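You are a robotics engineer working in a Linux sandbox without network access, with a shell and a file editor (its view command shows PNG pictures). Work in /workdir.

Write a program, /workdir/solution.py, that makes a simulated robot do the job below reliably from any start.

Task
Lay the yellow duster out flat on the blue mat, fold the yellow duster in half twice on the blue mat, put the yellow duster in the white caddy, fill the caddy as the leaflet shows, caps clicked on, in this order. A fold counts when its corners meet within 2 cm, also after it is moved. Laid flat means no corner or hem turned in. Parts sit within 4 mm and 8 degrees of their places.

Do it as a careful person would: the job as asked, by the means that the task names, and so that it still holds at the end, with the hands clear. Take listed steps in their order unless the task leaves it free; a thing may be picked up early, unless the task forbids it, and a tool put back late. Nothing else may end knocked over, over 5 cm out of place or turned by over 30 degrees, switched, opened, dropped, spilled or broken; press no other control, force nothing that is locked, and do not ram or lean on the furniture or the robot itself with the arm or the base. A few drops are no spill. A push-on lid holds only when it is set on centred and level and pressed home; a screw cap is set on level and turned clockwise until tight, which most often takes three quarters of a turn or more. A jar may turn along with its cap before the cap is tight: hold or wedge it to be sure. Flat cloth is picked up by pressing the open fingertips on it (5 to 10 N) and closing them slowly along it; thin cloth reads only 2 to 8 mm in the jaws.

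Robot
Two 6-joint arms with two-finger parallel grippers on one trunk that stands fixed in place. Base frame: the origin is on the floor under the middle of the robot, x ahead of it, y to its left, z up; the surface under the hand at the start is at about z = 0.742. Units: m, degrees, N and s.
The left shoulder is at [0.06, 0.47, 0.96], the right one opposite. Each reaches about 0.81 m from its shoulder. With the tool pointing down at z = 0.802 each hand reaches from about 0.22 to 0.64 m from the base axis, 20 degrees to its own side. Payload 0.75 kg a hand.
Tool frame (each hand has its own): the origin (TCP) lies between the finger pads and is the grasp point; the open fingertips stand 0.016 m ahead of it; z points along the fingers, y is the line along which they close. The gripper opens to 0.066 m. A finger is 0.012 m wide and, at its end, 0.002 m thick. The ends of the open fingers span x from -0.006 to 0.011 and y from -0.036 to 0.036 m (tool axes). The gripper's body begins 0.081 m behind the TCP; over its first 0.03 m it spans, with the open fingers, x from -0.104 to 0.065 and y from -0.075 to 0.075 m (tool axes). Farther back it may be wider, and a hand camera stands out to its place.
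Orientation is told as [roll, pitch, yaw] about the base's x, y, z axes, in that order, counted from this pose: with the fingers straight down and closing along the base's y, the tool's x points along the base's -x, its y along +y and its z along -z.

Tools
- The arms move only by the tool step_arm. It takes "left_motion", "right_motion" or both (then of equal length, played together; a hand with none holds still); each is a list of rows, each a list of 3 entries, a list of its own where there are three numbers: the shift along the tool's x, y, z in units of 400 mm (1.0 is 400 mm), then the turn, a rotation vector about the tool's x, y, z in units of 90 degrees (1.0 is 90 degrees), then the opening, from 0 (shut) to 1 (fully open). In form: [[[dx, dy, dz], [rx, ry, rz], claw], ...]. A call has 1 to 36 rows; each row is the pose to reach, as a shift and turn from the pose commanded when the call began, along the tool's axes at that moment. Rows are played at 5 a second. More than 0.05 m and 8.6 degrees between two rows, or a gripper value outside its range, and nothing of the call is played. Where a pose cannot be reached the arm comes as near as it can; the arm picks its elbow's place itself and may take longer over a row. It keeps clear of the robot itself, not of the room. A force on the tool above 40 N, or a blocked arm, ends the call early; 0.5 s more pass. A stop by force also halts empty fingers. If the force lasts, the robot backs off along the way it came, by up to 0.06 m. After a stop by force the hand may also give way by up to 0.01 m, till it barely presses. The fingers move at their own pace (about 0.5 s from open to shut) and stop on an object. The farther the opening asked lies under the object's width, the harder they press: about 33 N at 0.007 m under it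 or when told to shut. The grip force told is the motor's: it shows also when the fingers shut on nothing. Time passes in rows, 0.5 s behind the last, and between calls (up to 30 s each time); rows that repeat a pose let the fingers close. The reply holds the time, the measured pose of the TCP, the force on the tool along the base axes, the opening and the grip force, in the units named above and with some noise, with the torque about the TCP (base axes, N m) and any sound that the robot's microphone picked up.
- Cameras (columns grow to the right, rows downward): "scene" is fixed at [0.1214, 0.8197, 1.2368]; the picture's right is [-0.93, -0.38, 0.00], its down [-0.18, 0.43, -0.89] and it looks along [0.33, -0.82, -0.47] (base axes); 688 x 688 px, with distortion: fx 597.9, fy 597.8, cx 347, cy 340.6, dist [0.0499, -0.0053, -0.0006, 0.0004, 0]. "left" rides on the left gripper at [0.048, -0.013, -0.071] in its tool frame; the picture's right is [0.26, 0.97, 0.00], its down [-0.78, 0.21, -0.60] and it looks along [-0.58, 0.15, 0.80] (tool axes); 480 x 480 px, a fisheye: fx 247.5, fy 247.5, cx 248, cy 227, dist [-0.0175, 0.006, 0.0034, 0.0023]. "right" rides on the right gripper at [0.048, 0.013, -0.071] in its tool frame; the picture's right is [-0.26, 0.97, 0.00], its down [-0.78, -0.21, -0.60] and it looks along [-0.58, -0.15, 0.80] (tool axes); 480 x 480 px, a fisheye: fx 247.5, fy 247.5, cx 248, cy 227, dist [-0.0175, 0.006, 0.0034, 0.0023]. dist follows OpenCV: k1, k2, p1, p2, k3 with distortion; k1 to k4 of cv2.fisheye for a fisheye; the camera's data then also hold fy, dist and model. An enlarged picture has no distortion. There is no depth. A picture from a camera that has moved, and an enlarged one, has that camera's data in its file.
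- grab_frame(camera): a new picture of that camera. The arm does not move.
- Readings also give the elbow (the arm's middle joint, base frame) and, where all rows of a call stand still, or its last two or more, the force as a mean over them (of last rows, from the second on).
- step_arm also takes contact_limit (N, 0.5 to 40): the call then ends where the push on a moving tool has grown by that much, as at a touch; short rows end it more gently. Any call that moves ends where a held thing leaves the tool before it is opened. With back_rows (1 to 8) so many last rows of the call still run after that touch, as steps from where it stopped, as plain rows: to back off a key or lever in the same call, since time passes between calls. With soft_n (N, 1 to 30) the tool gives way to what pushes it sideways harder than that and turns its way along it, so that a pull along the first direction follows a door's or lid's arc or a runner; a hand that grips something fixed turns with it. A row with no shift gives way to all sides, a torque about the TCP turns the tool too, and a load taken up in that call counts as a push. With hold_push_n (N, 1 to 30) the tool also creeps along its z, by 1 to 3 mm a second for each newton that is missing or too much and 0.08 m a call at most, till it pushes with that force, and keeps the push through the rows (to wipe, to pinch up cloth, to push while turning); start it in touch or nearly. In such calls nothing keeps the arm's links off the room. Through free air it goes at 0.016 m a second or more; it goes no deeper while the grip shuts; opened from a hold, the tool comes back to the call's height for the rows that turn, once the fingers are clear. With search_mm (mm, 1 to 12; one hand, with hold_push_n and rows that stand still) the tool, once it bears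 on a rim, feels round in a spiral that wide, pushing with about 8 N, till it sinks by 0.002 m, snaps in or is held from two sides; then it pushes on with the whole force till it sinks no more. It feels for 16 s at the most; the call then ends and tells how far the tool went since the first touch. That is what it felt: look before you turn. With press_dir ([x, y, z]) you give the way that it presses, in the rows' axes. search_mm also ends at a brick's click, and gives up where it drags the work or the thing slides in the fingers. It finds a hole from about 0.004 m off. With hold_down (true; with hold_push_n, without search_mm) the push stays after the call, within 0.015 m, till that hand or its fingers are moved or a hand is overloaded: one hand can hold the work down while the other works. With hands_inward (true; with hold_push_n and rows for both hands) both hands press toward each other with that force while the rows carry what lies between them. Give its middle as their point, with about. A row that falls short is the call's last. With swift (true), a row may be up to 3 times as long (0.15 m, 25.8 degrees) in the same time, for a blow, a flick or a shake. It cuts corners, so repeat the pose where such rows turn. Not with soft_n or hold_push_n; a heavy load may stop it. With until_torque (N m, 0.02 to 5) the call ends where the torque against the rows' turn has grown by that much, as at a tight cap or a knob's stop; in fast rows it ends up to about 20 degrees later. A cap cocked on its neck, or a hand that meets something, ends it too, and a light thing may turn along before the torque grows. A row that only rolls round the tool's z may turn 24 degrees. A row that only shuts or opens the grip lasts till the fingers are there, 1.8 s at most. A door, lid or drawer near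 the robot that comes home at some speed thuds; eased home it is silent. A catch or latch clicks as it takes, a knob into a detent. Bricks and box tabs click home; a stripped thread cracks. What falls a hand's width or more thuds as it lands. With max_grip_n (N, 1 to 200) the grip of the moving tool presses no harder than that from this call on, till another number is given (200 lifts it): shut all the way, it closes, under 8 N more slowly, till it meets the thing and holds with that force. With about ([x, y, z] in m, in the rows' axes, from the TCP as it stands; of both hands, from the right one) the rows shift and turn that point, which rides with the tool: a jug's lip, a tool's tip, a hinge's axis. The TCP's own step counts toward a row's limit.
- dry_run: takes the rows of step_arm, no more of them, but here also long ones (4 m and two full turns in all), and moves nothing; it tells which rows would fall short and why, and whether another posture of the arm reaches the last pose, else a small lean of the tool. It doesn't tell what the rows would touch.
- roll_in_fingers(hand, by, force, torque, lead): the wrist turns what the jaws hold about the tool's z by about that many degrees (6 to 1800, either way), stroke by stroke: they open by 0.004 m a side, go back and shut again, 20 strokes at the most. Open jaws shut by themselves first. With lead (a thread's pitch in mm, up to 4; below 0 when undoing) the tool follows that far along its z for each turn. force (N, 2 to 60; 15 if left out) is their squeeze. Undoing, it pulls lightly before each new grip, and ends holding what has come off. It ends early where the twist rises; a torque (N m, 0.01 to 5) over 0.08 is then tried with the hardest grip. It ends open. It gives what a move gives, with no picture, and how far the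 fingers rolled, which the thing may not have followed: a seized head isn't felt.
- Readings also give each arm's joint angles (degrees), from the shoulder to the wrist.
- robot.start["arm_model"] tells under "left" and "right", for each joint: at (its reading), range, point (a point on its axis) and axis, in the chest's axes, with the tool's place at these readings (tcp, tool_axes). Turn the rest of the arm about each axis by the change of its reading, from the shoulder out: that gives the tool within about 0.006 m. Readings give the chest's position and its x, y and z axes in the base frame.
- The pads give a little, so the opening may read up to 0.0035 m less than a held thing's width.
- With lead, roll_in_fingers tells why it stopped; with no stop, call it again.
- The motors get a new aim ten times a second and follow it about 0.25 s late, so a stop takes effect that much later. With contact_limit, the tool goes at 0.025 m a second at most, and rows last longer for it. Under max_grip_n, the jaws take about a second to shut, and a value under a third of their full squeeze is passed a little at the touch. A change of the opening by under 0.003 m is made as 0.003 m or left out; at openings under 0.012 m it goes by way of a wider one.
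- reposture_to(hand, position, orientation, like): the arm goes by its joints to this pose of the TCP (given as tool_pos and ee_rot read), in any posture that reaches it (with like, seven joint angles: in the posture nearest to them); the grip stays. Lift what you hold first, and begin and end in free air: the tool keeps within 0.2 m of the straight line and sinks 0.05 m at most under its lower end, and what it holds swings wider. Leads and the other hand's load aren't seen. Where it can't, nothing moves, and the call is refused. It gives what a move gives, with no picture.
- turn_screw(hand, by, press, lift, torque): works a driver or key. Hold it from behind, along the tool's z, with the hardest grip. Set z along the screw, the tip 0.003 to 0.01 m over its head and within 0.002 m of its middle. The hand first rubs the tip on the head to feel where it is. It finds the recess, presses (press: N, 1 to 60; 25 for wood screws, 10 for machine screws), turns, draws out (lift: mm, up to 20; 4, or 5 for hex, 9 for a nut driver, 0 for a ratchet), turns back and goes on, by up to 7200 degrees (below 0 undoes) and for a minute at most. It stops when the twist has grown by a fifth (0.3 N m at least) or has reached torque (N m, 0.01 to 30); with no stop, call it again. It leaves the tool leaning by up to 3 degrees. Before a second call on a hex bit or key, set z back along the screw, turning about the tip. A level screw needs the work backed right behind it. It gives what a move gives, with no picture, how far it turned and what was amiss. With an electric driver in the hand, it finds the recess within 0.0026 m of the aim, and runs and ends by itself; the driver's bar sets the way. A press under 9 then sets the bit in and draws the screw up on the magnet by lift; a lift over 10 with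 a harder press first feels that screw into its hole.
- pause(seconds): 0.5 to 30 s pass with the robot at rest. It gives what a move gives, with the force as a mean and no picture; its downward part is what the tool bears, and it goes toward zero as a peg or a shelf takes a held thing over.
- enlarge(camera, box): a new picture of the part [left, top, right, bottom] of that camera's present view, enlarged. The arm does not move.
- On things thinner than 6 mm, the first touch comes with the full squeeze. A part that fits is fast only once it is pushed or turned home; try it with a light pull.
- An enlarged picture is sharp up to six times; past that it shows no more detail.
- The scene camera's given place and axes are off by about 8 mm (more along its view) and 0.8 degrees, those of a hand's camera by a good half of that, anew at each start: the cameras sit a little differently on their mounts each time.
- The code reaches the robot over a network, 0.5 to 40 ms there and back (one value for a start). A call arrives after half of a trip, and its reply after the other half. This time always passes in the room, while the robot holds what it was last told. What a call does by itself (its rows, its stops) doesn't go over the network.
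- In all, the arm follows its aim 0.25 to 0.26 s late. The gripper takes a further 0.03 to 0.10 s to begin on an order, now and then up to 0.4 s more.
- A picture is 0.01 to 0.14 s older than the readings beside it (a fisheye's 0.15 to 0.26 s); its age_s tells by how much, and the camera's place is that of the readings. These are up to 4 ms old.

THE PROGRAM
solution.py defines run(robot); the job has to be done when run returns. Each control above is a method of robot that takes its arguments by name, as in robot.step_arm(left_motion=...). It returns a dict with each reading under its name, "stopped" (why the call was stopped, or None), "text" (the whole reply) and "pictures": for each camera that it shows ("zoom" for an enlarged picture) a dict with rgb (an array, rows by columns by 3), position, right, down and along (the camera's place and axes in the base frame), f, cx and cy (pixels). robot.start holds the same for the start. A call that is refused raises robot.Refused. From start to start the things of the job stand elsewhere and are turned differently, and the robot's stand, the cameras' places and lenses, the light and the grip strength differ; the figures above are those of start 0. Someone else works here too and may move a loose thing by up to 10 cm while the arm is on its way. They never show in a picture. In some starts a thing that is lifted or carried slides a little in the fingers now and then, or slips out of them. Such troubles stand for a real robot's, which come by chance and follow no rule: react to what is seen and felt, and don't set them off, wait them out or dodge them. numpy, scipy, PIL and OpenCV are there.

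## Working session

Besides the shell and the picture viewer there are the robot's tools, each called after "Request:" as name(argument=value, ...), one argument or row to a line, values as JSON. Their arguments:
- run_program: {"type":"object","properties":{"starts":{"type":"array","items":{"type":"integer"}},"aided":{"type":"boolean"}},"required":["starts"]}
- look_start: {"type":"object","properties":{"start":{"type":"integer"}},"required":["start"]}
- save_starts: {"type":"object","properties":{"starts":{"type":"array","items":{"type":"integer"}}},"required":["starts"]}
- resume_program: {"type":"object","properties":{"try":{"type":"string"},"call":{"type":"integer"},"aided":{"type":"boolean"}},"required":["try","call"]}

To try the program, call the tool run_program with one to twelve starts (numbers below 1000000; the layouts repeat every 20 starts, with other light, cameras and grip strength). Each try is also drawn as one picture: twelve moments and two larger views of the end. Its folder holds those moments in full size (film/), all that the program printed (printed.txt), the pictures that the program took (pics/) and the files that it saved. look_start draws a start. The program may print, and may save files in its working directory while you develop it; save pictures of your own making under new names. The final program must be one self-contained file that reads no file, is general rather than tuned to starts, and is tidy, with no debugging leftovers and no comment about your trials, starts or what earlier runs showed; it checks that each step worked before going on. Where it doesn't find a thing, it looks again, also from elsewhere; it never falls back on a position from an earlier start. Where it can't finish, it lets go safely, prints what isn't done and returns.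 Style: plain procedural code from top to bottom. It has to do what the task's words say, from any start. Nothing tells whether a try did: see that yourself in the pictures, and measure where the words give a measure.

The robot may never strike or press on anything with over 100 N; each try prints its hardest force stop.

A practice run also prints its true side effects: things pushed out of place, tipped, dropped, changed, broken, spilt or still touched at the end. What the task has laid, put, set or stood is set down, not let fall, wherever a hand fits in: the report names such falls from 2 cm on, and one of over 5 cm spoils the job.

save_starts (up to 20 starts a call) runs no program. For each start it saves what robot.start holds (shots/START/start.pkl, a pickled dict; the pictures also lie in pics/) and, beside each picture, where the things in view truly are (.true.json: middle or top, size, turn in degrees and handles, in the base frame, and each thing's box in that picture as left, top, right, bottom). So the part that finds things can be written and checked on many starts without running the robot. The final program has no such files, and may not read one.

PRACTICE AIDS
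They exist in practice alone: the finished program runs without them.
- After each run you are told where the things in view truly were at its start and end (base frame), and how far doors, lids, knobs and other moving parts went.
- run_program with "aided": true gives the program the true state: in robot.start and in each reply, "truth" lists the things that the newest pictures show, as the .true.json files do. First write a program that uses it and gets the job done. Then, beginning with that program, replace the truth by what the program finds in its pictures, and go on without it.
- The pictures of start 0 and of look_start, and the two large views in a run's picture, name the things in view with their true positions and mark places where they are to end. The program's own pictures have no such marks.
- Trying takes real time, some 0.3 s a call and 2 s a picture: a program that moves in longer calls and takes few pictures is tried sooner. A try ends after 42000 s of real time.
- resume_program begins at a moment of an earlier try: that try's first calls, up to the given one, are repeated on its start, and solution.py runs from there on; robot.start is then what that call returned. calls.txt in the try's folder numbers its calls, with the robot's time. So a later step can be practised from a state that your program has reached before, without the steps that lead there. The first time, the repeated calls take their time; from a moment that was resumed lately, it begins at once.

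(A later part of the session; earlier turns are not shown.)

```bash
cd /workdir && cat src/a_head.py src/c_motion.py src/f_clear.py
```

```text
"""Lay out and fold the duster, put it in the caddy, then stand the cleaning kit in the caddy's wells.

Lengths are in metres and angles in degrees unless a name says otherwise. All poses are true poses in
the base frame: the motion layer makes up for joint offsets, sag and friction.
"""
import cv2
import numpy as np
from scipy import ndimage, signal
from scipy.optimize import least_squares
from scipy.spatial.transform import Rotation

HANDS = ("left", "right")
SIDE = {"left": 1, "right": -1}
OTHER = {"left": "right", "right": "left"}
UP = np.array([0.0, 0.0, 1.0])

MAT_Z = 0.742
TABLE_Z = 0.740
MAT_HALF = np.array([0.2193, 0.2143])

JAW = 0.066
TIP = np.array([0.0025, 0.0, 0.016])     # middle of the fingertips, tool frame

S = {}                                   # everything that is learnt while the program runs


class GiveUp(Exception):
    """A step cannot be finished."""


# ---------------------------------------------------------------- motion

FRICTION = np.radians([0.28, 0.27, 0.48, 0.14, 0.14, 0.34])     # how far a moving joint trails its command, without load


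def begin(robot):
    start = robot.start
    chest = np.array(start["chest position"])
    S.clear()
    S.update(robot=robot, shoulder={}, offset={}, mount={}, mount_read={}, command={}, aim={}, lead={},
             joints={}, lens=start["pictures"], gain={}, scene_fix=np.zeros(6), parts={}, tables={}, adrift=set(), clicks=0)
    S.update({"last seen": {}, "stowed": set(), "side shift": np.zeros(3)})
    for hand in HANDS:
        S["shoulder"][hand] = np.round(chest, 2) + [0.06, 0.47 * SIDE[hand], 0]
        S["offset"][hand] = np.zeros(6)
        S["lead"][hand] = np.zeros(6)
    take_readings(start)
    for hand in HANDS:
        p, R = read_pose(hand)
        picture = start["pictures"][hand]
        S["mount_read"][hand] = (R.T @ (picture["position"] - p), R.T @ camera_axes(picture))
        S["mount"][hand] = np.zeros(6)
        S["aim"][hand] = (p, R, min(start[hand + "_grip_width"], JAW))
        lose_track(hand)


def read_pose(hand):
    reply = S["reply"]
    R = Rotation.from_euler("xyz", reply[hand + "_ee_rot"], degrees=True).as_matrix() @ DOWN
    return np.array(reply[hand + "_tool_pos"]), R


def take_readings(reply):
    S["reply"] = reply
    S["clicks"] += any(sound in str(reply.get("heard")) for sound in ("click", "snap"))
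    for hand in HANDS:
        told = np.radians(np.delete(reply[hand + "_joint angles"], 2))
        S["joints"][hand] = inverse(hand, *read_pose(hand), told)


def pose(hand):
    """Where the TCP truly is, and its axes."""
    return forward(hand, S["joints"][hand] + S["offset"][hand])[:2]


def width(hand):
    return S["reply"][hand + "_grip_width"]


def tcp_for(tips, R):
    """The TCP that puts the middle of the fingertips at tips."""
    return np.asarray(tips, float) - R @ TIP


def friction(hand, q):
    return FRICTION + [0, 0.5, 0, 0, 0, 0] * np.abs(sag(hand, q))


def command_for(hand, q):
    """The pose to command so that the motors come to the angles q."""
    return forward(hand, q - sag(hand, q) + friction(hand, q) * S["lead"][hand])[:2]


def lose_track(hand, opening=None):
    """After a move that the robot ended or steered by itself, go on from where the hand is."""
    S["aim"][hand] = (*pose(hand), S["aim"][hand][2] if opening is None else opening)
    S["lead"][hand] = np.zeros(6)
    S["command"][hand] = command_for(hand, S["joints"][hand])
    S["adrift"].add(hand)


def find_track(hand):
    """In free air, command a pose outright, so that the commanded pose is known again and the wrist is not flipped."""
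    q = inverse(hand, *read_pose(hand))
    p, R = command_for(hand, q)
    try:
        reply = S["robot"].reposture_to(hand=hand, position=p.tolist(), like=np.insert(np.degrees(q), 2, 0).tolist(),
                                        orientation=Rotation.from_matrix(R @ DOWN).as_euler("xyz", degrees=True).tolist())
    except S["robot"].Refused:
        return
    take_readings(reply)
    S["command"][hand] = (p, R)
    S["adrift"].discard(hand)


def send(rows, **options):
    """Play commanded poses (position, axes, opening), as many for each hand. Returns why it stopped, or None."""
    count = len(next(iter(rows.values())))
    size = int(np.ceil(count / np.ceil(count / 36)))
    for first in range(0, count, size):
        motions = {}
        for hand, poses in rows.items():
            p0, R0 = S["command"][hand]
            motions[hand + "_motion"] = [
                [(R0.T @ (p - p0) / 0.4).tolist(), (rotlog(R0.T @ R) / (np.pi / 2)).tolist(),
                 float(np.clip(opening / JAW, 0, 1))] for p, R, opening in poses[first:first + size]]
        reply = S["robot"].step_arm(**motions, **options)
        take_readings(reply)
        stopped = reply["stopped"] or ("out of reach" if "out of reach" in reply["text"] else None)
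        for hand, poses in rows.items():
            S["command"][hand] = poses[first:first + size][-1][:2]
            if stopped or "hold_push_n" in options:
                lose_track(hand, poses[first:first + size][-1][2])
        if stopped:
            return stopped
    return None


def follow(paths, hold=0, **options):
    """Move through true poses, one a row, and then rest for hold rows."""
    rows = {}
    for hand, path in paths.items():
        before = inverse(hand, *S["aim"][hand][:2], S["joints"][hand])
        rows[hand] = []
        for p, R, opening in path:
            q = inverse(hand, p, R, before)
            lead = S["lead"][hand]
            extra = (lead - np.clip(lead, -1, 1)) * np.exp(-np.abs(q - before).max() / np.radians(12))
            S["lead"][hand] = np.clip(lead + (q - before) / np.radians(0.12), np.minimum(extra, 0) - 1, np.maximum(extra, 0) + 1)
            rows[hand].append((*command_for(hand, q - S["offset"][hand]), opening))
            before = q
        S["aim"][hand] = path[-1]
    rows = split_long_rows(rows, 3 if options.get("swift") else 1)
    return send({hand: r + [r[-1]] * hold for hand, r in rows.items()}, **options)


def blend(a, b, t):
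    return a[0] + (b[0] - a[0]) * t, a[1] @ rotvec(rotlog(a[1].T @ b[1]) * t), a[2] + (b[2] - a[2]) * t


def stride(a, b, step, turn):
    return max(norm(b[0] - a[0]) / step, np.degrees(norm(rotlog(a[1].T @ b[1]))) / turn)


def split_long_rows(rows, scale):
    last = {hand: (*S["command"][hand], r[0][2]) for hand, r in rows.items()}
    out = {hand: [] for hand in rows}
    for i in range(len(next(iter(rows.values())))):
        parts = int(max(stride(last[h], rows[h][i], 0.0495 * scale, 8.5 * scale) for h in rows)) + 1
        for hand in rows:
            out[hand] += [blend(last[hand], rows[hand][i], k / parts) for k in range(1, parts + 1)]
            last[hand] = rows[hand][i]
    return out


def move(goals, step=0.042, turn=7.2, hold=0, **options):
    """Move hands along straight lines through waypoints (position, axes, opening); None keeps a value."""
    ways = {}
    for hand, points in goals.items():
        ways[hand] = [S["aim"][hand]]
        for point in points if isinstance(points, list) else [points]:
            point = tuple(point) + (None,) * (3 - len(point))
            ways[hand].append(tuple(old if new is None else new for old, new in zip(ways[hand][-1], point)))
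    legs = max(len(way) for way in ways.values()) - 1
    for way in ways.values():
        way += [way[-1]] * (legs + 1 - len(way))
    lengths = [max(max(stride(w[i], w[i + 1], step, turn), abs(w[i + 1][2] - w[i][2]) / 0.03, 1e-3)
                   for w in ways.values()) for i in range(legs)]
    ends = np.cumsum([0] + lengths)
    count = int(np.ceil(ends[-1] + (1.0 if ends[-1] > 1 else 0)))
    pace = np.minimum(1, np.minimum(np.arange(count) + 0.7, (count - np.arange(count) - 0.5) / 1.3))
    marks = np.interp(np.cumsum(pace) / pace.sum() * ends[-1], ends, np.arange(legs + 1))
    paths = {hand: [blend(way[min(int(m), legs - 1)], way[min(int(m), legs - 1) + 1], m - min(int(m), legs - 1))
                    for m in marks] for hand, way in ways.items()}
    return follow(paths, hold, **options)


def set_jaws(openings, rows=1, hold=0, **options):
    """Open or shut the fingers over so many rows while the arms hold their commands."""
    poses = {}
    for hand, opening in openings.items():
        p, R, before = S["aim"][hand]
        poses[hand] = [(*S["command"][hand], o) for o in list(np.linspace(before, opening, rows + 1)[1:]) + [opening] * hold]
        S["aim"][hand] = (p, R, opening)
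    return send(poses, **options)


def miss(hand):
    """From where the TCP is to where it should be."""
    return S["aim"][hand][0] - pose(hand)[0]


def settle(hands, tolerance=0.001, tries=3, slack=0.0):
    """Take out what sag and friction have left of the error, in free air. The height may stay off by slack."""
    for _ in range(tries):
        rows = {}
        for hand in hands:
            p, R, opening = S["aim"][hand]
            p = p - np.clip(miss(hand)[2], -slack, slack) * UP
            if norm(p - pose(hand)[0]) < tolerance and norm(rotlog(R.T @ pose(hand)[1])) < np.radians(1):
                continue
            now = S["joints"][hand]
            q = inverse(hand, p, R, now) - S["offset"][hand]
            lead = (inverse(hand, *S["command"][hand], now) + sag(hand, now) - now) / friction(hand, now)
            way = np.sign(q - now) * (np.abs(q - now) > np.radians(0.07))
            S["lead"][hand] = np.where(way == 0, 0.8 * lead, way * np.clip(way * lead, 0.85, 3))
            rows[hand] = [(*command_for(hand, q), opening)]
        if not rows:
            return
        send(split_long_rows(rows, 1))



# ---------------------------------------------------------------- keeping clear

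# The parts are round. Their shapes as (height, radius), and their colours with the heights between which these show (mm).
SHAPES = {"bottle": [(0, 15.7), (20, 15.7), (60, 15.7), (74, 15.7), (75, 15), (75, 10), (88, 10), (92, 7), (92, 6), (101, 6)],
          "tube": [(0, 12.7), (22, 12.7), (58, 12.7), (71, 12.7), (72, 12), (72, 9.6), (78.5, 9.6), (82, 8.3)],
          "brush": [(0, 8.6), (25, 8.6), (45, 8.6), (45, 7.5), (56, 7.5), (76, 10.7), (86, 7)],
          "blower": [(0, 20.7), (25, 20.7), (25, 15), (38, 20.8), (48, 21.9), (56, 21.3), (70, 17), (78, 11), (83, 4.5), (115, 1.7)],
          "bottle cap": [(0, 13.3), (29.4, 13.3), (30, 12.7)],
          "tube cap": [(0, 13.3), (14.6, 13.3), (15.2, 12.7)]}
COLOURS = {"bottle": ("teal", (0, 20), (60, 75)), "tube": ("orange", (0, 22), (58, 82)), "brush": ("red", (0, 45)),
           "blower": ("red", (25, 83)), "bottle cap": ("teal", (0, 30)), "tube cap": ("orange", (0, 16))}
PARTS = {name: (max(r for _, r in shape) / 1000, shape[-1][0] / 1000) for name, shape in SHAPES.items()}      # radius and height


def part_balls(name, place):
    radius, height = PARTS[name]
    return np.array([[*(place[0] + z * place[1]), radius + 0.002] for z in np.arange(height - 0.6 * radius, 0, -radius)])


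def fixed_balls():
    """Balls along the edge of the robot's own platform, and over the face of the leaflet behind the mat."""
    x, y = S["mat"][0] + MAT_HALF[0], S["mat"][1]
    return np.array([[0.13, across, 0.80, 0.045] for across in np.arange(-0.6, 0.61, 0.04)]
                    + [[x + 0.045 + 0.55 * z, y + across, TABLE_Z + z, 0.025] for across in np.arange(-0.16, 0.161, 0.04) for z in np.arange(0, 0.2, 0.035)])


def obstacles():
    """Balls that fill out what is fixed, the parts and the caddy's walls."""
    balls = [fixed_balls()] + [part_balls(name, place) for name, place in S["parts"].items()]
    if "caddy" in S:
        rim = caddy_point([[-0.102, 0.102], [0.165, 0.102], [0.165, -0.102], [-0.102, -0.102], [-0.102, 0.102]])
        balls.append([[p[0], p[1], 0.759, 0.012] for a, b in zip(rim, rim[1:]) for p in np.linspace(a, b, 16)])
    return np.vstack(balls)


def caddy_point(local):
    """From the caddy's own plan, whose origin is the middle of the tray, to the base frame."""
    return S["caddy"][:2] + np.asarray(local, float) @ turn_z(S["caddy"][2])[:2, :2].T


def room_gap(goal):
    return gap(hand_balls(*goal), obstacles())


def way_gap(ways):
    """The least gap between the two arms as they follow equally long lists of waypoints from where they are."""
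    ways = {hand: [S["aim"][hand]] + ways.get(hand, []) for hand in HANDS}
    legs = max(len(way) for way in ways.values()) - 1
    ways = {hand: way + [way[-1]] * (legs + 1 - len(way)) for hand, way in ways.items()}
    return min(arms_gap(*[blend(ways[hand][i], ways[hand][i + 1], t) for hand in HANDS])
               for i in range(legs) for t in (0.2, 0.4, 0.6, 0.8, 1.0))


def raised(goal, by):
    return goal[0] + by * UP, goal[1], goal[2]


def pulled_in(hand, p, R, margin=0.01):
    """The nearest point to p, toward the shoulder, that the hand reaches with these axes."""
    for _ in range(60):
        if norm(p - 0.2 * R[:, 2] - S["shoulder"][hand]) < ARM_SPAN - margin:
            break
        p = p - 0.005 * at_height(direction(bearing(hand, p)), 0)
    return p


def glide(hand, start, end):
    """Waypoints from one pose to another along which the joints move evenly, so that the wrist never straightens and flips."""
    a, b = inverse(hand, *start[:2]), inverse(hand, *end[:2])
    points = []
    for t in (0.25, 0.5, 0.75):
        straight = blend(start, end, t)
        p, R = forward(hand, a + t * (b - a))[:2]
        points.append(straight if reachable(hand, *straight[:2]) else (at_height(p, max(p[2], straight[0][2])), R, straight[2]))
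    return points + [end]


def travel(goals, hold=0):
    """Take hands to a pose, or a list of them, by way of a height that clears the table's things, and clear of each other."""
    def way(hand, back):
        rest = goals[hand] if isinstance(goals[hand], list) else [goals[hand]]
        points = []
        for p, R, opening in (S["aim"][hand], rest[0]):
            p = at_height(p, max(p[2], 0.895)) - back * at_height(direction(bearing(hand, p)), 0)
            while inverse(hand, p, R)[4] < np.radians(10) and p[2] < 1.1:
                p = p + 0.01 * UP
            points.append((pulled_in(hand, p, R, 0), R, opening))
        return points[:1] + glide(hand, *points) + rest

    for attempt in range(2):
        for hand in S["adrift"] & set(goals):
            move({hand: way(hand, 0)[0]})
            find_track(hand)
        for back in (0.0, 0.06, 0.12, 0.18):
            ways = {hand: way(hand, back) for hand in goals}
            if way_gap(ways) > 0.012:
                break
        if not move(ways, hold=hold):
            return
```

```bash
cd /workdir && cat src/g_clothsee.py
```

```text
# ---------------------------------------------------------------- seeing the duster

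SIDE_LENGTH = 0.313
CELL = 0.0015
PLAN = np.stack([*np.meshgrid(np.arange(0.15, 0.87, CELL), np.arange(-0.6, 0.68, CELL), indexing="ij")], -1)


def cloth_mask(view):
    h, s, v = hsv(view)
    sure = tidy((h > 40) & (h < 62) & (s > 0.5) & (v > 25), 2)
    return tidy((h > 38) & (h < 90) & (s > 0.25) & grow(sure, 8))


def bare_mask(view):
    """Where the mat, the table or the caddy is seen."""
    h, s, v = hsv(view)
    return ((h > 150) & (h < 250) & (s > 0.15) & (v > 50) & ((h > 196) | (s < 0.4))) | ((s < 0.3) & (v > 100))


def footprint(views, heights):
    """The cells of the plan over which, at one of the heights, some camera sees the duster and none sees past it."""
    masks = [(cloth_mask(view), bare_mask(view)) for view in views]
    found = np.zeros(PLAN.shape[:2], bool)
    for z in heights:
        points = np.dstack([PLAN, np.full(PLAN.shape[:2], MAT_Z + z)])
        seen, past = np.zeros_like(found), np.zeros_like(found)
        for view, (cloth, bare) in zip(views, masks):
            pixels = project(view, points)
            seen |= sample(cloth.astype(np.float32), pixels) > 0.5
            past |= sample((bare & ~cloth).astype(np.float32), pixels) > 0.5
        found |= seen & ~past
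    labels, count = ndimage.label(tidy(found, 2))
    sizes = np.bincount(labels.ravel())[1:]
    return ndimage.binary_fill_holes(labels == 1 + sizes.argmax()) if count and sizes.max() * CELL ** 2 > 0.004 else None


def outline_of(cells, spacing=0.002):
    """Evenly spaced points round a footprint, anticlockwise."""
    contour = max(cv2.findContours(cells.astype(np.uint8), cv2.RETR_EXTERNAL, cv2.CHAIN_APPROX_NONE)[0], key=len)[:, 0]
    points = ndimage.gaussian_filter1d(PLAN[contour[:, 1], contour[:, 0]], 1.0, axis=0, mode="wrap")
    if cv2.contourArea(points.astype(np.float32), True) < 0:
        points = points[::-1]
    points = np.vstack([points, points[:1]])
    along = np.r_[0, np.cumsum(norm(np.diff(points, axis=0)))]
    marks = np.arange(0, along[-1], spacing)
    return np.c_[np.interp(marks, along, points[:, 0]), np.interp(marks, along, points[:, 1])]


def cross(a, b):
    return a[..., 0] * b[..., 1] - a[..., 1] * b[..., 0]


def inner_angles(outline, span):
    ahead, behind = np.roll(outline, -span, 0) - outline, np.roll(outline, span, 0) - outline
    return np.degrees(np.arctan2(cross(ahead, behind), (ahead * behind).sum(1))) % 360


def outline_tips(outline):
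    """The outline's convex vertices: place, inward direction, angle and index."""
    angles = inner_angles(outline, 10)
    found = []
    for i in np.flatnonzero((angles < 150) & (angles == ndimage.minimum_filter1d(angles, 21, mode="wrap"))):
        ahead = np.roll(outline, -i, 0)
        behind = np.roll(ahead[::-1], 1, 0)
        a, b = unit(ahead[13] - ahead[3]), unit(behind[13] - behind[3])
        found.append(dict(at=outline[i], inward=unit(unit(ahead[18] - ahead[0]) + unit(behind[18] - behind[0])), index=i,
                          angle=np.degrees(np.arctan2(cross(a, b), a @ b))))
    return found


def bulge(outline, a, b):
    """How far the outline strays from the straight line between two of its points, the shorter way round."""
    i, j = sorted(norm(outline - point).argmin() for point in (a, b))
    between = outline[i:j + 1] if j - i < len(outline) / 2 else np.vstack([outline[j:], outline[:i + 1]])
    return np.abs(cross(between - a, unit(b - a))).max()


def survey_pose(hand, centre, height=1.13):
    heading = bearing(hand, centre)
    out = min(0.46, norm(centre[:2] - S["shoulder"][hand][:2]) - 0.13)
    return at_height(S["shoulder"][hand][:2] + out * direction(heading), height), facing(heading, 8), JAW


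def box_round(centre, half, top=MAT_Z):
    return np.array([[centre[0] + a * half, centre[1] + b * half, z] for a in (-1, 0, 1) for b in (-1, 0, 1) for z in (MAT_Z, top)])


def quad_of(outline):
    """The four corners of a roughly rectangular outline, anticlockwise, and those of the least rectangle round it."""
    box = cv2.boxPoints(cv2.minAreaRect((outline * 1000).astype(np.float32))).astype(float) / 1000
    box = box if cross(box[1] - box[0], box[2] - box[1]) > 0 else box[::-1]
    outward = unit(box - np.roll(box, 1, 0)) + unit(box - np.roll(box, -1, 0))
    return np.array([sharpened(outline, i) for i in (outline @ outward.T).argmax(0)]), box


def sharpened(outline, index):
    """Where the two sides of a rounded vertex meet."""
    ahead = np.roll(outline, -index, 0)
    behind = np.roll(ahead[::-1], 1, 0)
    (p, a), (q, b) = [(side[5:12].mean(0), unit(side[14:22].mean(0) - side[5:12].mean(0))) for side in (ahead, behind)]
    shift = p + a * cross(q - p, b) / (cross(a, b) + 1e-9) - outline[index]
    return outline[index] + shift * min(1, 0.008 / norm(shift))


def describe_cloth(views, heights=(0.002, 0.012, 0.024)):
    cells = footprint(views, heights)
    if cells is None:
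        return None
    outline = outline_of(cells)
    corners, box = quad_of(outline)
    return dict(views=views, outline=outline, tips=outline_tips(outline), centre=PLAN[cells].mean(0),
                share=cells.sum() * (CELL / SIDE_LENGTH) ** 2, corners=corners, box=box)


def survey(centre, half=0.25):
    """Look down on the duster from two places: with both hands, or with one where it lies to a side."""
    if abs(centre[1]) < 0.21:
        travel({hand: survey_pose(hand, centre) for hand in HANDS}, hold=1)
        return describe_cloth([look(hand, box_round(centre, half)) for hand in HANDS])
    hand, views = "left" if centre[1] > 0 else "right", []
    for shift in ([0.06, 0.05], [0.0, -0.12]):
        R = facing(bearing(hand, centre), 8)
        p = pulled_in(hand, at_height(centre + np.multiply(shift, [1, SIDE[hand]]), 1.02), R)
        travel({hand: (p, R, JAW), OTHER[hand]: rest_pose(OTHER[hand])}, hold=1)
        views.append(look(hand, box_round(centre, 0.7 * half)))
    return describe_cloth(views)


def find_cloth(near, half=0.25):
    """Look for the duster about a place, and then all over the table."""
    for spot in [near] + list(S["mat"][:2] + np.array([[0, 0], [-0.1, 0.34], [-0.05, -0.34], [0.15, 0.3]])):
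        cloth = survey(spot, half)
        if cloth is not None and np.abs(cloth["outline"] - spot).max() > 0.96 * half:
            cloth = survey(cloth["centre"], 0.28)
        if cloth is not None:
            return cloth
        half = 0.3
    raise GiveUp("the duster was not found")


def cloth_light(view):
    """The logarithm of the duster's brightness; far less beside it."""
    if "light" not in view:
        light = np.log(view["rgb"][..., :2].astype(np.float32).mean(2) + 5)
        view["light"] = np.where(cloth_mask(view), light, light - 0.6).astype(np.float32)
    return view["light"]


def top_edge(view, at, outward):
    """The first edge that is met on the way out through a point, as a point and a direction, or None.

    The edge of a layer that lies on another shows as a thin dark line."""
    along = np.array([-outward[1], outward[0], 0])
    out, across, slopes = np.arange(-0.045, 0.045, 0.0005), np.arange(-0.011, 0.0111, 0.001), np.arange(-0.3, 0.31, 0.05)
    outward, drops = at_height(outward, 0), []
    for slope in slopes:
        points = at + (out[:, None] + slope * across)[..., None] * outward + across[:, None] * along
        light = ndimage.uniform_filter1d(sample(cloth_light(view), project(view, points)), 5, axis=1)
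        light = ndimage.gaussian_filter1d(light, 1.0, axis=0)
        lines = ndimage.grey_closing(light, size=(13, 1)) - light
        steps = np.roll(light, 3, 0) - np.roll(light, -1, 0) - 0.15
        drops.append(np.median(np.maximum(lines, steps), axis=1))
    drop = np.max(drops, axis=0)[:-1]
    drop[:6] = 0
    if drop.max() < V.get('line', 0.03):
        return None
    first = np.argmax(drop > V.get('line', 0.03))
    slope = slopes[np.array(drops)[:, first + 1:first + 5].sum(1).argmax()]
    return (at + (out[first] + 0.001) * outward)[:2], unit(along + slope * outward)[:2]


def top_corner(view, near, sides):
    """The corner of the uppermost layer, looked for about a point; sides are the two outward directions there."""
    corner = near[:2] - 0.02 * (sides[0] + sides[1])
    edges = [(corner, sides[1]), (corner, sides[0])]
    for i in (0, 1, 0, 1):
        edges[i] = top_edge(view, at_height(corner - 0.014 * sides[1 - i], near[2]), sides[i])
        if edges[i] is None:
            return None
        (p, a), (q, b) = edges
        corner = p + a * cross(q - p, b) / cross(a, b)
    return corner


def outer_corners(view, near, sides):
    """The corners of the duster's outline about a point that point out between two directions."""
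    steps = np.arange(-0.06, 0.05, 0.0005)
    plan = near[:2] + steps[:, None, None] * sides[0] + steps[:, None] * sides[1]
    seen = sample(cloth_mask(view).astype(np.float32), project(view, np.dstack([plan, np.full(plan.shape[:2], near[2])]))) > 0.5
    contours = cv2.findContours(seen.astype(np.uint8), cv2.RETR_EXTERNAL, cv2.CHAIN_APPROX_NONE)[0]
    if not contours:
        return []
    cells = max(contours, key=len)[:, 0]
    reach = ndimage.gaussian_filter1d(cells.sum(1).astype(float), 1, mode="wrap")
    peaks = signal.find_peaks(np.roll(reach, -reach.argmin()), prominence=4)[0] + reach.argmin()
    return [plan[row, column] for column, row in cells[peaks % len(cells)] if min(row, column) > 10]


def on_mat(points, margin=0.0):
    return (np.abs((points - S["mat"][:2]) @ turn_z(S["mat"][2])[:2, :2]) < MAT_HALF - margin).all()


def ground_at(xy):
    """The height of what a thing lies or stands on there."""
    if "caddy" in S and np.abs((xy[:2] - S["caddy"][:2]) @ turn_z(S["caddy"][2])[:2, :2]).max() < TRAY_HALF:
        return FLOOR_Z
    return MAT_Z if on_mat(xy[:2]) else TABLE_Z
```

```bash
cd /workdir && cat src/h_clothdo.py src/i_unfold.py
```

```text
# ---------------------------------------------------------------- handling the duster

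V = {}  #DBG
CLOTH_GRIP = 18


def tips_at(xy, z, R, opening):
    return tcp_for(at_height(xy, z), R), R, opening


def yaw_of(R):
    """The heading of a tool, apart from its lean."""
    axis = np.cross(R[:, 2], -UP)
    upright = rotvec(unit(axis) * np.arccos(np.clip(-R[2, 2], -1, 1))) @ R
    return angle_of(-upright[:, 0])


def pinch_options(hand, xy, ridge, opening, strict=1.0, wish=None):
    """Poses for a pinch at xy whose ridge runs about along a heading, as (cost, pose), the cheapest first.

    The fingers catch best when they lean."""
    options, room = [], obstacles()
    toward, ground = bearing(hand, xy), ground_at(xy)
    for off in np.r_[-90:270:15, -7.5, 7.5, 172.5, 187.5]:
        heading = toward + wrap(ridge + off - toward)
        least = least_tilt(hand, [at_height(xy, ground + 0.01), at_height(xy, ground + 0.06)], heading, margin=0.006)
        for tilt in [] if least is None else sorted({max(least, tilt) for tilt in (0, 12, 18, 24, 27, 30, 36, 42)}):
            goal = tips_at(xy, ground + 0.0055 * np.sin(np.radians(tilt)) - 0.001, facing(heading, tilt), opening)
            clear = min(gap(fine_balls(*raised(goal, z)), room) for z in (0, 0.04))
            if clear > 0.002 and reachable(hand, *goal[:2]):
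                cost = strict * (wrap(off, 180) / 25) ** 2 + ((tilt - 18) / (40 if tilt > 18 else 14)) ** 2 + 2 * max(0, 1 - clear / 0.025) ** 2
                options.append((cost + (wrap(heading - (toward if wish is None else wish)) / 90) ** 2, goal))
    return sorted(options, key=lambda option: option[0])


def corner_options(hand, at, inward, inset, opening, strict=1.0, wish=None):
    """The fingers straddle the corner and fold it along its bisector, from which it springs flat again."""
    return pinch_options(hand, at + inset * inward, angle_of(inward), opening, strict, wish)


def pair_poses(options):
    """The cheapest pair of a left and a right option that keeps the arms apart, as (cost, poses), or None."""
    balls = {hand: [arm_balls(hand, *goal) for _, goal in options[hand][:60]] for hand in HANDS}
    pairs = sorted((options["left"][i][0] + options["right"][j][0], i, j)
                   for i in range(len(balls["left"])) for j in range(len(balls["right"])))
    for cost, i, j in pairs:
        if gap(balls["left"][i], balls["right"][j]) > 0.016:
            return cost, {"left": options["left"][i][1], "right": options["right"][j][1]}
    return None


def shifted(hands, shifts):
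    return {hand: (S["aim"][hand][0] + at_height(shifts[hand], 0),) for hand in hands}


def press_down(goals, force):
    """From just above, bring the fingertips to bear. Tells whether that went without a stop."""
    settle(list(goals), 0.002, 1)
    return not move({hand: pressed(hand, goal, force) for hand, goal in goals.items()}, step=0.008)


def nip(goals, force, gives):
    """Press the fingertips down, slide them by what the pinch takes up of the cloth, and draw them together."""
    if press_down(goals, force):
        if gives:
            move(shifted(goals, gives), step=0.006)
        for _ in range(3):
            set_jaws({hand: 0.0 for hand in goals}, hold=1, max_grip_n=CLOTH_GRIP)
            if all(width(hand) < 0.0008 or S["reply"][hand + "_grip_force"] > 0.7 * CLOTH_GRIP for hand in goals):
                break
    dbg('nip', *[(h[0], round(np.degrees(np.arccos(-g[1][2, 2]))), round(yaw_of(g[1])), width(h), S['reply'][h + '_grip_force'], (miss(h) * 1000).round().tolist()) for h, g in goals.items()])  #DBG


def approach(goals):
    """Take hands to just above their poses, and an idle hand out of the way."""
    ways = {hand: [raised(goal, 0.05), raised(goal, 0.02), raised(goal, 0.011)] for hand, goal in goals.items()}
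    if all(norm(S["aim"][hand][0] - way[0][0]) < 0.025 and hand not in S["adrift"] for hand, way in ways.items()):
        move(ways)
    else:
        travel({hand: ways.get(hand, rest_pose(hand)) for hand in HANDS})


def pinch(goals, gives=None):
    """Pinch up the duster. Tells whether every hand has cloth; if not, all let go."""
    approach(goals)
    nip(goals, 6, gives)
    missed = {hand: goal for hand, goal in goals.items() if not has_cloth(hand)}
    if missed:
        move({hand: (goal[0] + 0.02 * UP,) for hand, goal in missed.items()}, step=0.02)
        set_jaws({hand: goal[2] for hand, goal in missed.items()})
        move({hand: raised(goal, 0.011) for hand, goal in missed.items()}, step=0.02)
        nip(missed, 10, gives)
    if all(has_cloth(hand) for hand in goals):
        move({hand: (at_height(S["aim"][hand][0], goal[0][2] + 0.025), goal[1]) for hand, goal in goals.items()}, step=0.02)
    if all(has_cloth(hand) for hand in goals):
        return True
    dbg('MISSED')  #DBG
    let_go(goals)
    return False


def unpinch(goals, slides=None):
    """Press the held cloth down and spread the fingers on it, so that the ridge between them lies flat again."""
    shut = {hand: (*goal[:2], 0.0) for hand, goal in goals.items()}
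    move({hand: raised(goal, 0.011) for hand, goal in shut.items()}, step=0.01)
    press_down(shut, V['unp'])
    set_jaws({hand: goal[2] for hand, goal in goals.items()}, rows=4, hold=1)
    if slides:
        move(shifted(goals, slides), step=0.006)
    move({hand: (S["aim"][hand][0] + 0.045 * UP,) for hand in goals}, step=0.02)


def stroke(goals, slides):
    """Slide the uppermost layer of the duster with the fingertips."""
    approach(goals)
    if press_down({hand: raised(goal, 0.002) for hand, goal in goals.items()}, 2.5):
        move(shifted(goals, slides), step=0.005)
    move({hand: (S["aim"][hand][0] + 0.04 * UP,) for hand in goals}, step=0.02)


def has_cloth(hand):
    return 0.0008 < width(hand) < 0.02


def let_go(hands, opening=0.045):
    """Open the fingers and lift them off."""
    set_jaws({h: opening for h in hands})
    move({h: (S["aim"][h][0] - 0.02 * S["aim"][h][1][:, 2] + 0.04 * UP,) for h in hands}, step=0.03)


def holding(hand, xy, height, yaw, lean=10, swing=0.0):
    """A pose with the shut fingertips at xy, so high over the mat, leaning as nearly so far as the reach allows.

    It leans away from the shoulder, or with swing that much more toward the tool's own heading."""
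    toward = bearing(hand, xy) + swing * wrap(yaw - bearing(hand, xy), 180)
    steepest = None
    for tilt in sorted(np.arange(0, 66, 2.5), key=lambda tilt: abs(tilt - lean)):
        goal = tips_at(xy, MAT_Z + height, facing(toward, tilt, np.clip(wrap(yaw - toward), -150, 150)), 0.0)
        body = hand_balls(goal[0], goal[1], 0.045)
        if steepest is None or (body[:, 2] - body[:, 3])[body[:, 3] > 0.02].min() > MAT_Z + 0.006:
            if reachable(hand, goal[0], goal[1], 0.008):
                return goal
            steepest = goal if steepest is None or goal[1][2, 2] > steepest[1][2, 2] else steepest
    if swing > 0:
        return holding(hand, xy, height, yaw, lean, swing - 0.25)
    if norm(xy - S["shoulder"][hand][:2]) < 0.5:
        steepest = tips_at(xy, MAT_Z + height, facing(toward, 0, np.clip(wrap(yaw - toward), -150, 150)), 0.0)
    p = pulled_in(hand, steepest[0], steepest[1], 0)
    if norm(p - steepest[0]) > 0.004: dbg('short', hand, np.round(xy, 3), round(height, 3), norm(p - steepest[0]).round(3))  #DBG
    return p, steepest[1], 0.0


def carry(ways, step=0.04, **options):
    """Take the fingertips through waypoints (xy, height, yaw), leaning the hands apart as far as needed."""
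    for lean, swing in ((10, 0), (20, 0), (30, 0), (30, 1), (35, 1), (40, 1), (40, 0.5), (45, 1)):
        poses = {hand: [holding(hand, *point, lean, swing) for point in way] for hand, way in ways.items()}
        if way_gap(poses) > 0.015:
            break
    if lean > 10: dbg('lean', lean, swing, way_gap(poses).round(3))  #DBG
    return move(poses, step=step, **options)


def grip_of(hand):
    """Where the fingertips are meant to be, and the tool's heading."""
    p, R, _ = S["aim"][hand]
    return (p + R @ TIP)[:2], yaw_of(R)


def line_ways(marks):
    """Waypoints for two hands that hold a line.

    A mark is the line's middle, height, heading (right to left) and length."""
    (left, left_yaw), (right, right_yaw) = grip_of("left"), grip_of("right")
    first = angle_of(left - right)
    return {hand: [(np.asarray(middle) + SIDE[hand] * span / 2 * direction(heading), height, yaw + wrap(heading - first))
                   for middle, height, heading, span in marks] for hand, yaw in zip(HANDS, (left_yaw, right_yaw))}


def hang_up(middle, height, heading, slack=0.0, **options):
    """Lift the held line, turn it and take it to a place."""
    left, right = grip_of("left")[0], grip_of("right")[0]
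    start, first = (left + right) / 2, angle_of(left - right)
    return carry(line_ways([(start + t * (middle - start), h * height, first + t * wrap(heading - first), norm(left - right) - slack)
                            for t, h in ((0, 0.4), (0.15, 0.75), (0.4, 1), (0.7, 1), (1, 1))]), **options)


def held_span():
    return norm(grip_of("left")[0] - grip_of("right")[0])


def work_centre():
    """Where the middle of the flat duster is to lie: on the mat, in reach of both hands, and away from the parts."""
    slack = MAT_HALF - SIDE_LENGTH / 2 - 0.02
    return S["mat"][:2] + np.clip([0.45 - S["mat"][0], -0.015 - 0.4 * max(0.0, S["mat"][:2].sum() - 0.6)], -slack, slack)


def drag_out(hand):
    """Let the duster hang from one hand, then draw it down along the mat's diagonal."""
    side, centre = SIDE[hand], work_centre()
    start = np.array([max(centre[0] - 0.15, S["mat"][0] - 0.18), centre[1] - side * 0.14])
    for reach in np.arange(0.16, 0.0, -0.02):
        end = centre + [0.15, side * reach]
        if room_gap(holding(hand, end, 0.02, bearing(hand, end))) > 0.04:
            break
    here, yaw = grip_of(hand)
    other = {OTHER[hand]: [rest_pose(OTHER[hand])] * 3}
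    move({hand: [holding(hand, here, h, yaw + t * wrap(bearing(hand, here) - yaw), 35 * t) for h, t in ((0.15, 0.2), (0.3, 0.6), (0.5, 1))], **other})
    if has_cloth(hand):
        move({hand: holding(hand, start, 0.44, bearing(hand, start), 35)}, hold=2)
        points = [(start + t * (end - start), h) for t, h in ((0.4, 0.24), (0.85, 0.05), (1, 0.022))]
        carry({hand: [(xy, h, bearing(hand, xy)) for xy, h in points]})
    held = has_cloth(hand)
    let_go([hand])
    return held


def stretch(most):
    """Draw the hands apart till the duster is taut between them. Returns their distance then."""
    def apart(by, **options):
        return move({h: (S["aim"][h][0] + [0, SIDE[h] * by / 2, 0],) for h in HANDS}, **options)

    apart(0.016, step=0.004)
    if most > held_span() and apart(most - held_span(), step=0.005, contact_limit=5):
        dbg('taut', round(held_span(), 3))  #DBG
        for hand in HANDS:
            find_track(hand)
        return held_span() - 0.006
    return held_span()


def lay_down(start, end, height, heading, span, hold=0):
    """Draw the hanging duster down from start to end, with the held line clear of what stands about."""
    room = obstacles()
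    for slack, aside in [(slack, aside) for slack in np.arange(0, max(0.001, span - 0.29), 0.02) for aside in (0, 0.012, -0.012, 0.024, -0.024)]:
        ways = line_ways([(start + t * (end - start + [0, aside]), max(0.022, h * height), heading, span - min(1, 1.3 * t) * slack)
                          for t, h in ((0.05, 0.88), (0.45, 0.46), (0.86, 0.11), (1, 0))])
        if span < 0.3 or min(gap(fine_balls(*holding(hand, *point)[:2], 0.045), room) for hand in HANDS for point in ways[hand][1:]) > 0.012:
            break
    carry(ways, step=0.035, hold=hold)
    dbg('laid', round(slack + abs(aside), 3), *[(width(h), (miss(h) * 1000).round().tolist()) for h in HANDS])  #DBG


def still_held():
    """Tells whether both hands still have the duster. If only one has, that one lays it down."""
    holders = [hand for hand in HANDS if has_cloth(hand)]
    if len(holders) < 2:
        dbg('LOST', holders)  #DBG
        let_go([hand for hand in HANDS if hand not in holders])
    if len(holders) == 1:
        drag_out(holders[0])
    return len(holders) == 2


# ---------------------------------------------------------------- laying the duster out


def by_nearness(corners):
    """The near and the far corners of a quadrangle, each by the hand on its side."""
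    turns = [np.roll(corners, -i, 0) for i in range(4)]
    near_left, near_right, far_right, far_left = max(turns, key=lambda c: unit(c[2] + c[3] - c[0] - c[1])[0])
    return {"left": near_left, "right": near_right}, {"left": far_left, "right": far_right}


def is_corner(cloth, point):
    return any(norm(tip["at"] - point) < 0.011 and 60 < tip["angle"] < 112 for tip in cloth["tips"])


def is_hem(cloth, a, b, shortest):
    return is_corner(cloth, a) and is_corner(cloth, b) and shortest < norm(a - b) < SIDE_LENGTH + 0.02 and bulge(cloth["outline"], a, b) < 0.022


def is_square(cloth, share, shortest):
    corners = cloth["corners"]
    return cloth["share"] > share and all(is_hem(cloth, a, b, shortest) for a, b in zip(corners, np.roll(corners, 1, 0)))


def fetch(cloth, toward, attempt):
    """Take the duster by one corner, if it can be the farthest toward a direction, and drag it out on the mat."""
    inset, opening = ((0.022, 0.04), (0.032, 0.05), (0.045, 0.04))[attempt % 3]
    tips = sorted(cloth["tips"], key=lambda tip: 0.0006 * max(0, tip["angle"] - 110) - tip["at"] @ toward)
    for tip in tips + [dict(at=cloth["centre"], inward=-toward)]:
        hands = sorted(HANDS, key=lambda hand: SIDE[hand] * (-0.08 - tip["at"][1]))
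        for hand in hands if (tip["at"] + inset * tip["inward"])[0] > S["mat"][0] - MAT_HALF[0] + 0.01 else []:
            for _, goal in corner_options(hand, tip["at"], tip["inward"], inset, opening, 0.3)[:1]:
                snap(cloth, {hand: goal}, 'fetch')  #DBG
                return pinch({hand: goal}) and drag_out(hand)
    return False


def promise(cloth, a, b, kite):
    """How well the duster should open when it hangs from two tips. What hung lowest last time lies nearest, and is a true corner."""
    length = norm(a["at"] - b["at"])
    sharp = np.prod([np.interp(tip["angle"], [100, 140], [1, 0.5]) for tip in (a, b)])
    if kite:
        return np.exp((length - 0.4) / 0.05) * sharp
    lowest = min(a["at"][0], b["at"][0]) - cloth["outline"][:, 0].min()
    return (sharp * np.exp(-((length - 0.295) / 0.07) ** 2) * np.interp(lowest, [0.01, 0.1], [1, 0.6])
            * np.interp(bulge(cloth["outline"], a["at"], b["at"]), [0.01, 0.06], [1, 0.4]))


def best_pair(cloth, kite, attempt):
    """Poses with which to take the duster by the two tips that promise most, or None.

    Where two corners may lie on each other, the pinch is set back so that it takes the upper one alone."""
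    pairs = [(promise(cloth, left, right, kite), left, right) for left in cloth["tips"] for right in cloth["tips"]
             if norm(left["at"] - right["at"]) > 0.15 and abs(wrap(angle_of(left["at"] - right["at"]) - 90)) < 100]
    best = None
    for worth, left, right in sorted(pairs, key=lambda pair: -pair[0]):
        if best is not None and worth < best[0]:
            break
        skew, options = wrap(angle_of(left["at"] - right["at"]) - 90), {}
        for hand, tip in zip(HANDS, (left, right)):
            doubled = not kite and cloth["share"] < 0.7 and tip["angle"] > 72
            inset, opening = (((0.038, 0.036), (0.055, 0.04), (0.022, 0.036)) if doubled else ((0.025, 0.044), (0.035, 0.05), (0.02, 0.044)))[attempt % 3]
            options[hand] = corner_options(hand, tip["at"], tip["inward"], inset, opening, 0.3, skew - SIDE[hand] * 35)
        found = pair_poses(options)
        if found and (best is None or worth * (1 - 0.03 * found[0]) > best[0]):
            best = worth * (1 - 0.03 * found[0]), found[1]


def spread_away(goals):
    """Lift the duster by two points and lay it down away from the robot; aslant if it hangs by its diagonal."""
    centre = work_centre()
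    near = np.array([max(0.27, centre[0] - 0.21), centre[1]])
    if not pinch(goals):
        return False
    hang_up(near, 0.33, 90, 0.02)
    if not still_held():
        return False
    span = stretch(0.39)
    if span < 0.325:
        lay_down(near, centre + [0.15, 0], 0.33, 90, span)
    else:
        carry(line_ways([(near + [0.01, 0.04], 0.27, 62, span)]))
        lay_down(near + [0.01, 0.04], np.array([centre[0] + 0.07, S["mat"][1] - 0.005]), 0.27, 62, span)
    let_go(HANDS)
    return True


def near_corner_poses(corners, inset, opening, gives=None):
    near, far = by_nearness(corners)
    inward = {h: unit(unit(far[h] - near[h]) + unit(near[OTHER[h]] - near[h])) for h in HANDS}
    found = pair_poses({h: corner_options(h, near[h] + (gives[h] if gives else 0), inward[h], inset, opening, 3) for h in HANDS})
    return found and found[1]


def square_at(centre, turn=0.0):
    return centre + SIDE_LENGTH / 2 * np.array([[-1, -1], [1, -1], [1, 1], [-1, 1]]) @ turn_z(turn)[:2, :2].T


def spread_toward(cloth, attempt):
    """Lift the duster by its near corners, lay it down toward the robot and spread the corners out again."""
    inset, opening = V['inset'] + 0.004 * (attempt % 2), V['open'] + 0.006 * (attempt % 2)
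    centre, near = work_centre(), by_nearness(cloth["corners"])[0]
    goals = near_corner_poses(cloth["corners"], inset, opening)
    ends = near_corner_poses(square_at(centre), inset, opening, {h: np.array([0, -SIDE[h] * V['give']]) for h in HANDS})
    snap(cloth, goals, 'toward')  #DBG
    if not goals or not ends or not pinch(goals, {h: (V['give'] + 0.002) * unit(near[OTHER[h]] - near[h]) for h in HANDS}):
        return False
    far = np.array([min(centre[0] + 0.21, 0.69), centre[1]])
    span = SIDE_LENGTH - inset * 2 ** 0.5 - 2 * V['give']
    hang_up(far, 0.32, 90, held_span() - span)
    if not still_held():
        return False
    lay_down(far, centre + [inset / 2 ** 0.5 - SIDE_LENGTH / 2 + 0.008, 0], 0.32, 90, span)
    if V['unp']:
        unpinch(ends, {h: np.array([-0.004, SIDE[h] * (V['give'] + 0.005)]) for h in HANDS})
    else:
        let_go(HANDS)
    return True


def smooth(cloth):
    """Stroke the corners out to where they lie when the duster is flat."""
    corners = cloth["corners"]
    spokes = (corners - corners.mean(0)) @ [1, 1j]
    ideal = square_at(corners.mean(0), np.degrees(np.angle((spokes * 1j ** -np.arange(4)).sum())) + 135)
    for row, ideal_row in zip(by_nearness(corners), by_nearness(ideal)):
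        inward = {h: unit(corners.mean(0) - row[h]) for h in HANDS}
        pulls = {h: ideal_row[h] - row[h] for h in HANDS}
        found = pair_poses({h: corner_options(h, row[h], inward[h], 0.028, 0.01, 0) for h in HANDS})
        dbg('smooth', *[(pulls[h] * 1000).round().tolist() for h in HANDS])  #DBG
        if found and max(-pulls[h] @ inward[h] for h in HANDS) > 0.005:
            stroke(found[1], {h: 1.3 * pulls[h] - 0.007 * inward[h] for h in HANDS})


def lay_flat(cloth, toward):
    """Open the duster out, beginning with its corner that lies toward a direction. Returns what is seen of it when it is flat."""
    last, best, idle, finals = None, 0.0, 9, 0
    for step in range(V['steps']):
        near = by_nearness(cloth["corners"])[0]
        best, idle = (cloth["share"], 0) if last and cloth["share"] > best + 0.08 else (best, idle + 1)
        dbg('STEP', step, last, round(cloth['share'], 3), (norm(cloth['corners'] - np.roll(cloth['corners'], 1, 0)) * 1000).round().tolist(), [is_corner(cloth, c) for c in cloth['corners']], tgaps())  #DBG
        if is_square(cloth, 0.97 - 0.005 * min(finals, 5), 0.299 - 0.001 * min(finals, 5)) and on_mat(cloth["corners"]):
            return cloth
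        if idle > 5 or not on_mat(cloth["centre"], 0.06):
            last, best = "kite" if fetch(cloth, toward, step) else None, 0.0
            toward = direction(180 + 40 * (step % 3 - 1)) if last else toward
        elif last != "smoothed" and is_square(cloth, 0.915, 0.28) and on_mat(cloth["corners"]):
            snap(cloth, {}, 'smooth')  #DBG
            smooth(cloth)
            last = "smoothed"
        elif cloth["share"] > 0.72 and is_hem(cloth, near["left"], near["right"], 0.285 if last == "laid" else 0.295) and last != "missed":
            last = "spread" if spread_toward(cloth, finals) else "missed"
            finals += 1
        else:
            goals = best_pair(cloth, last == "kite", idle)
            snap(cloth, goals, 'pair')  #DBG
            last = "laid" if goals and spread_away(goals) else last
        cloth = find_cloth(work_centre() if last else cloth["centre"])
    raise GiveUp("the duster does not lie flat")
```

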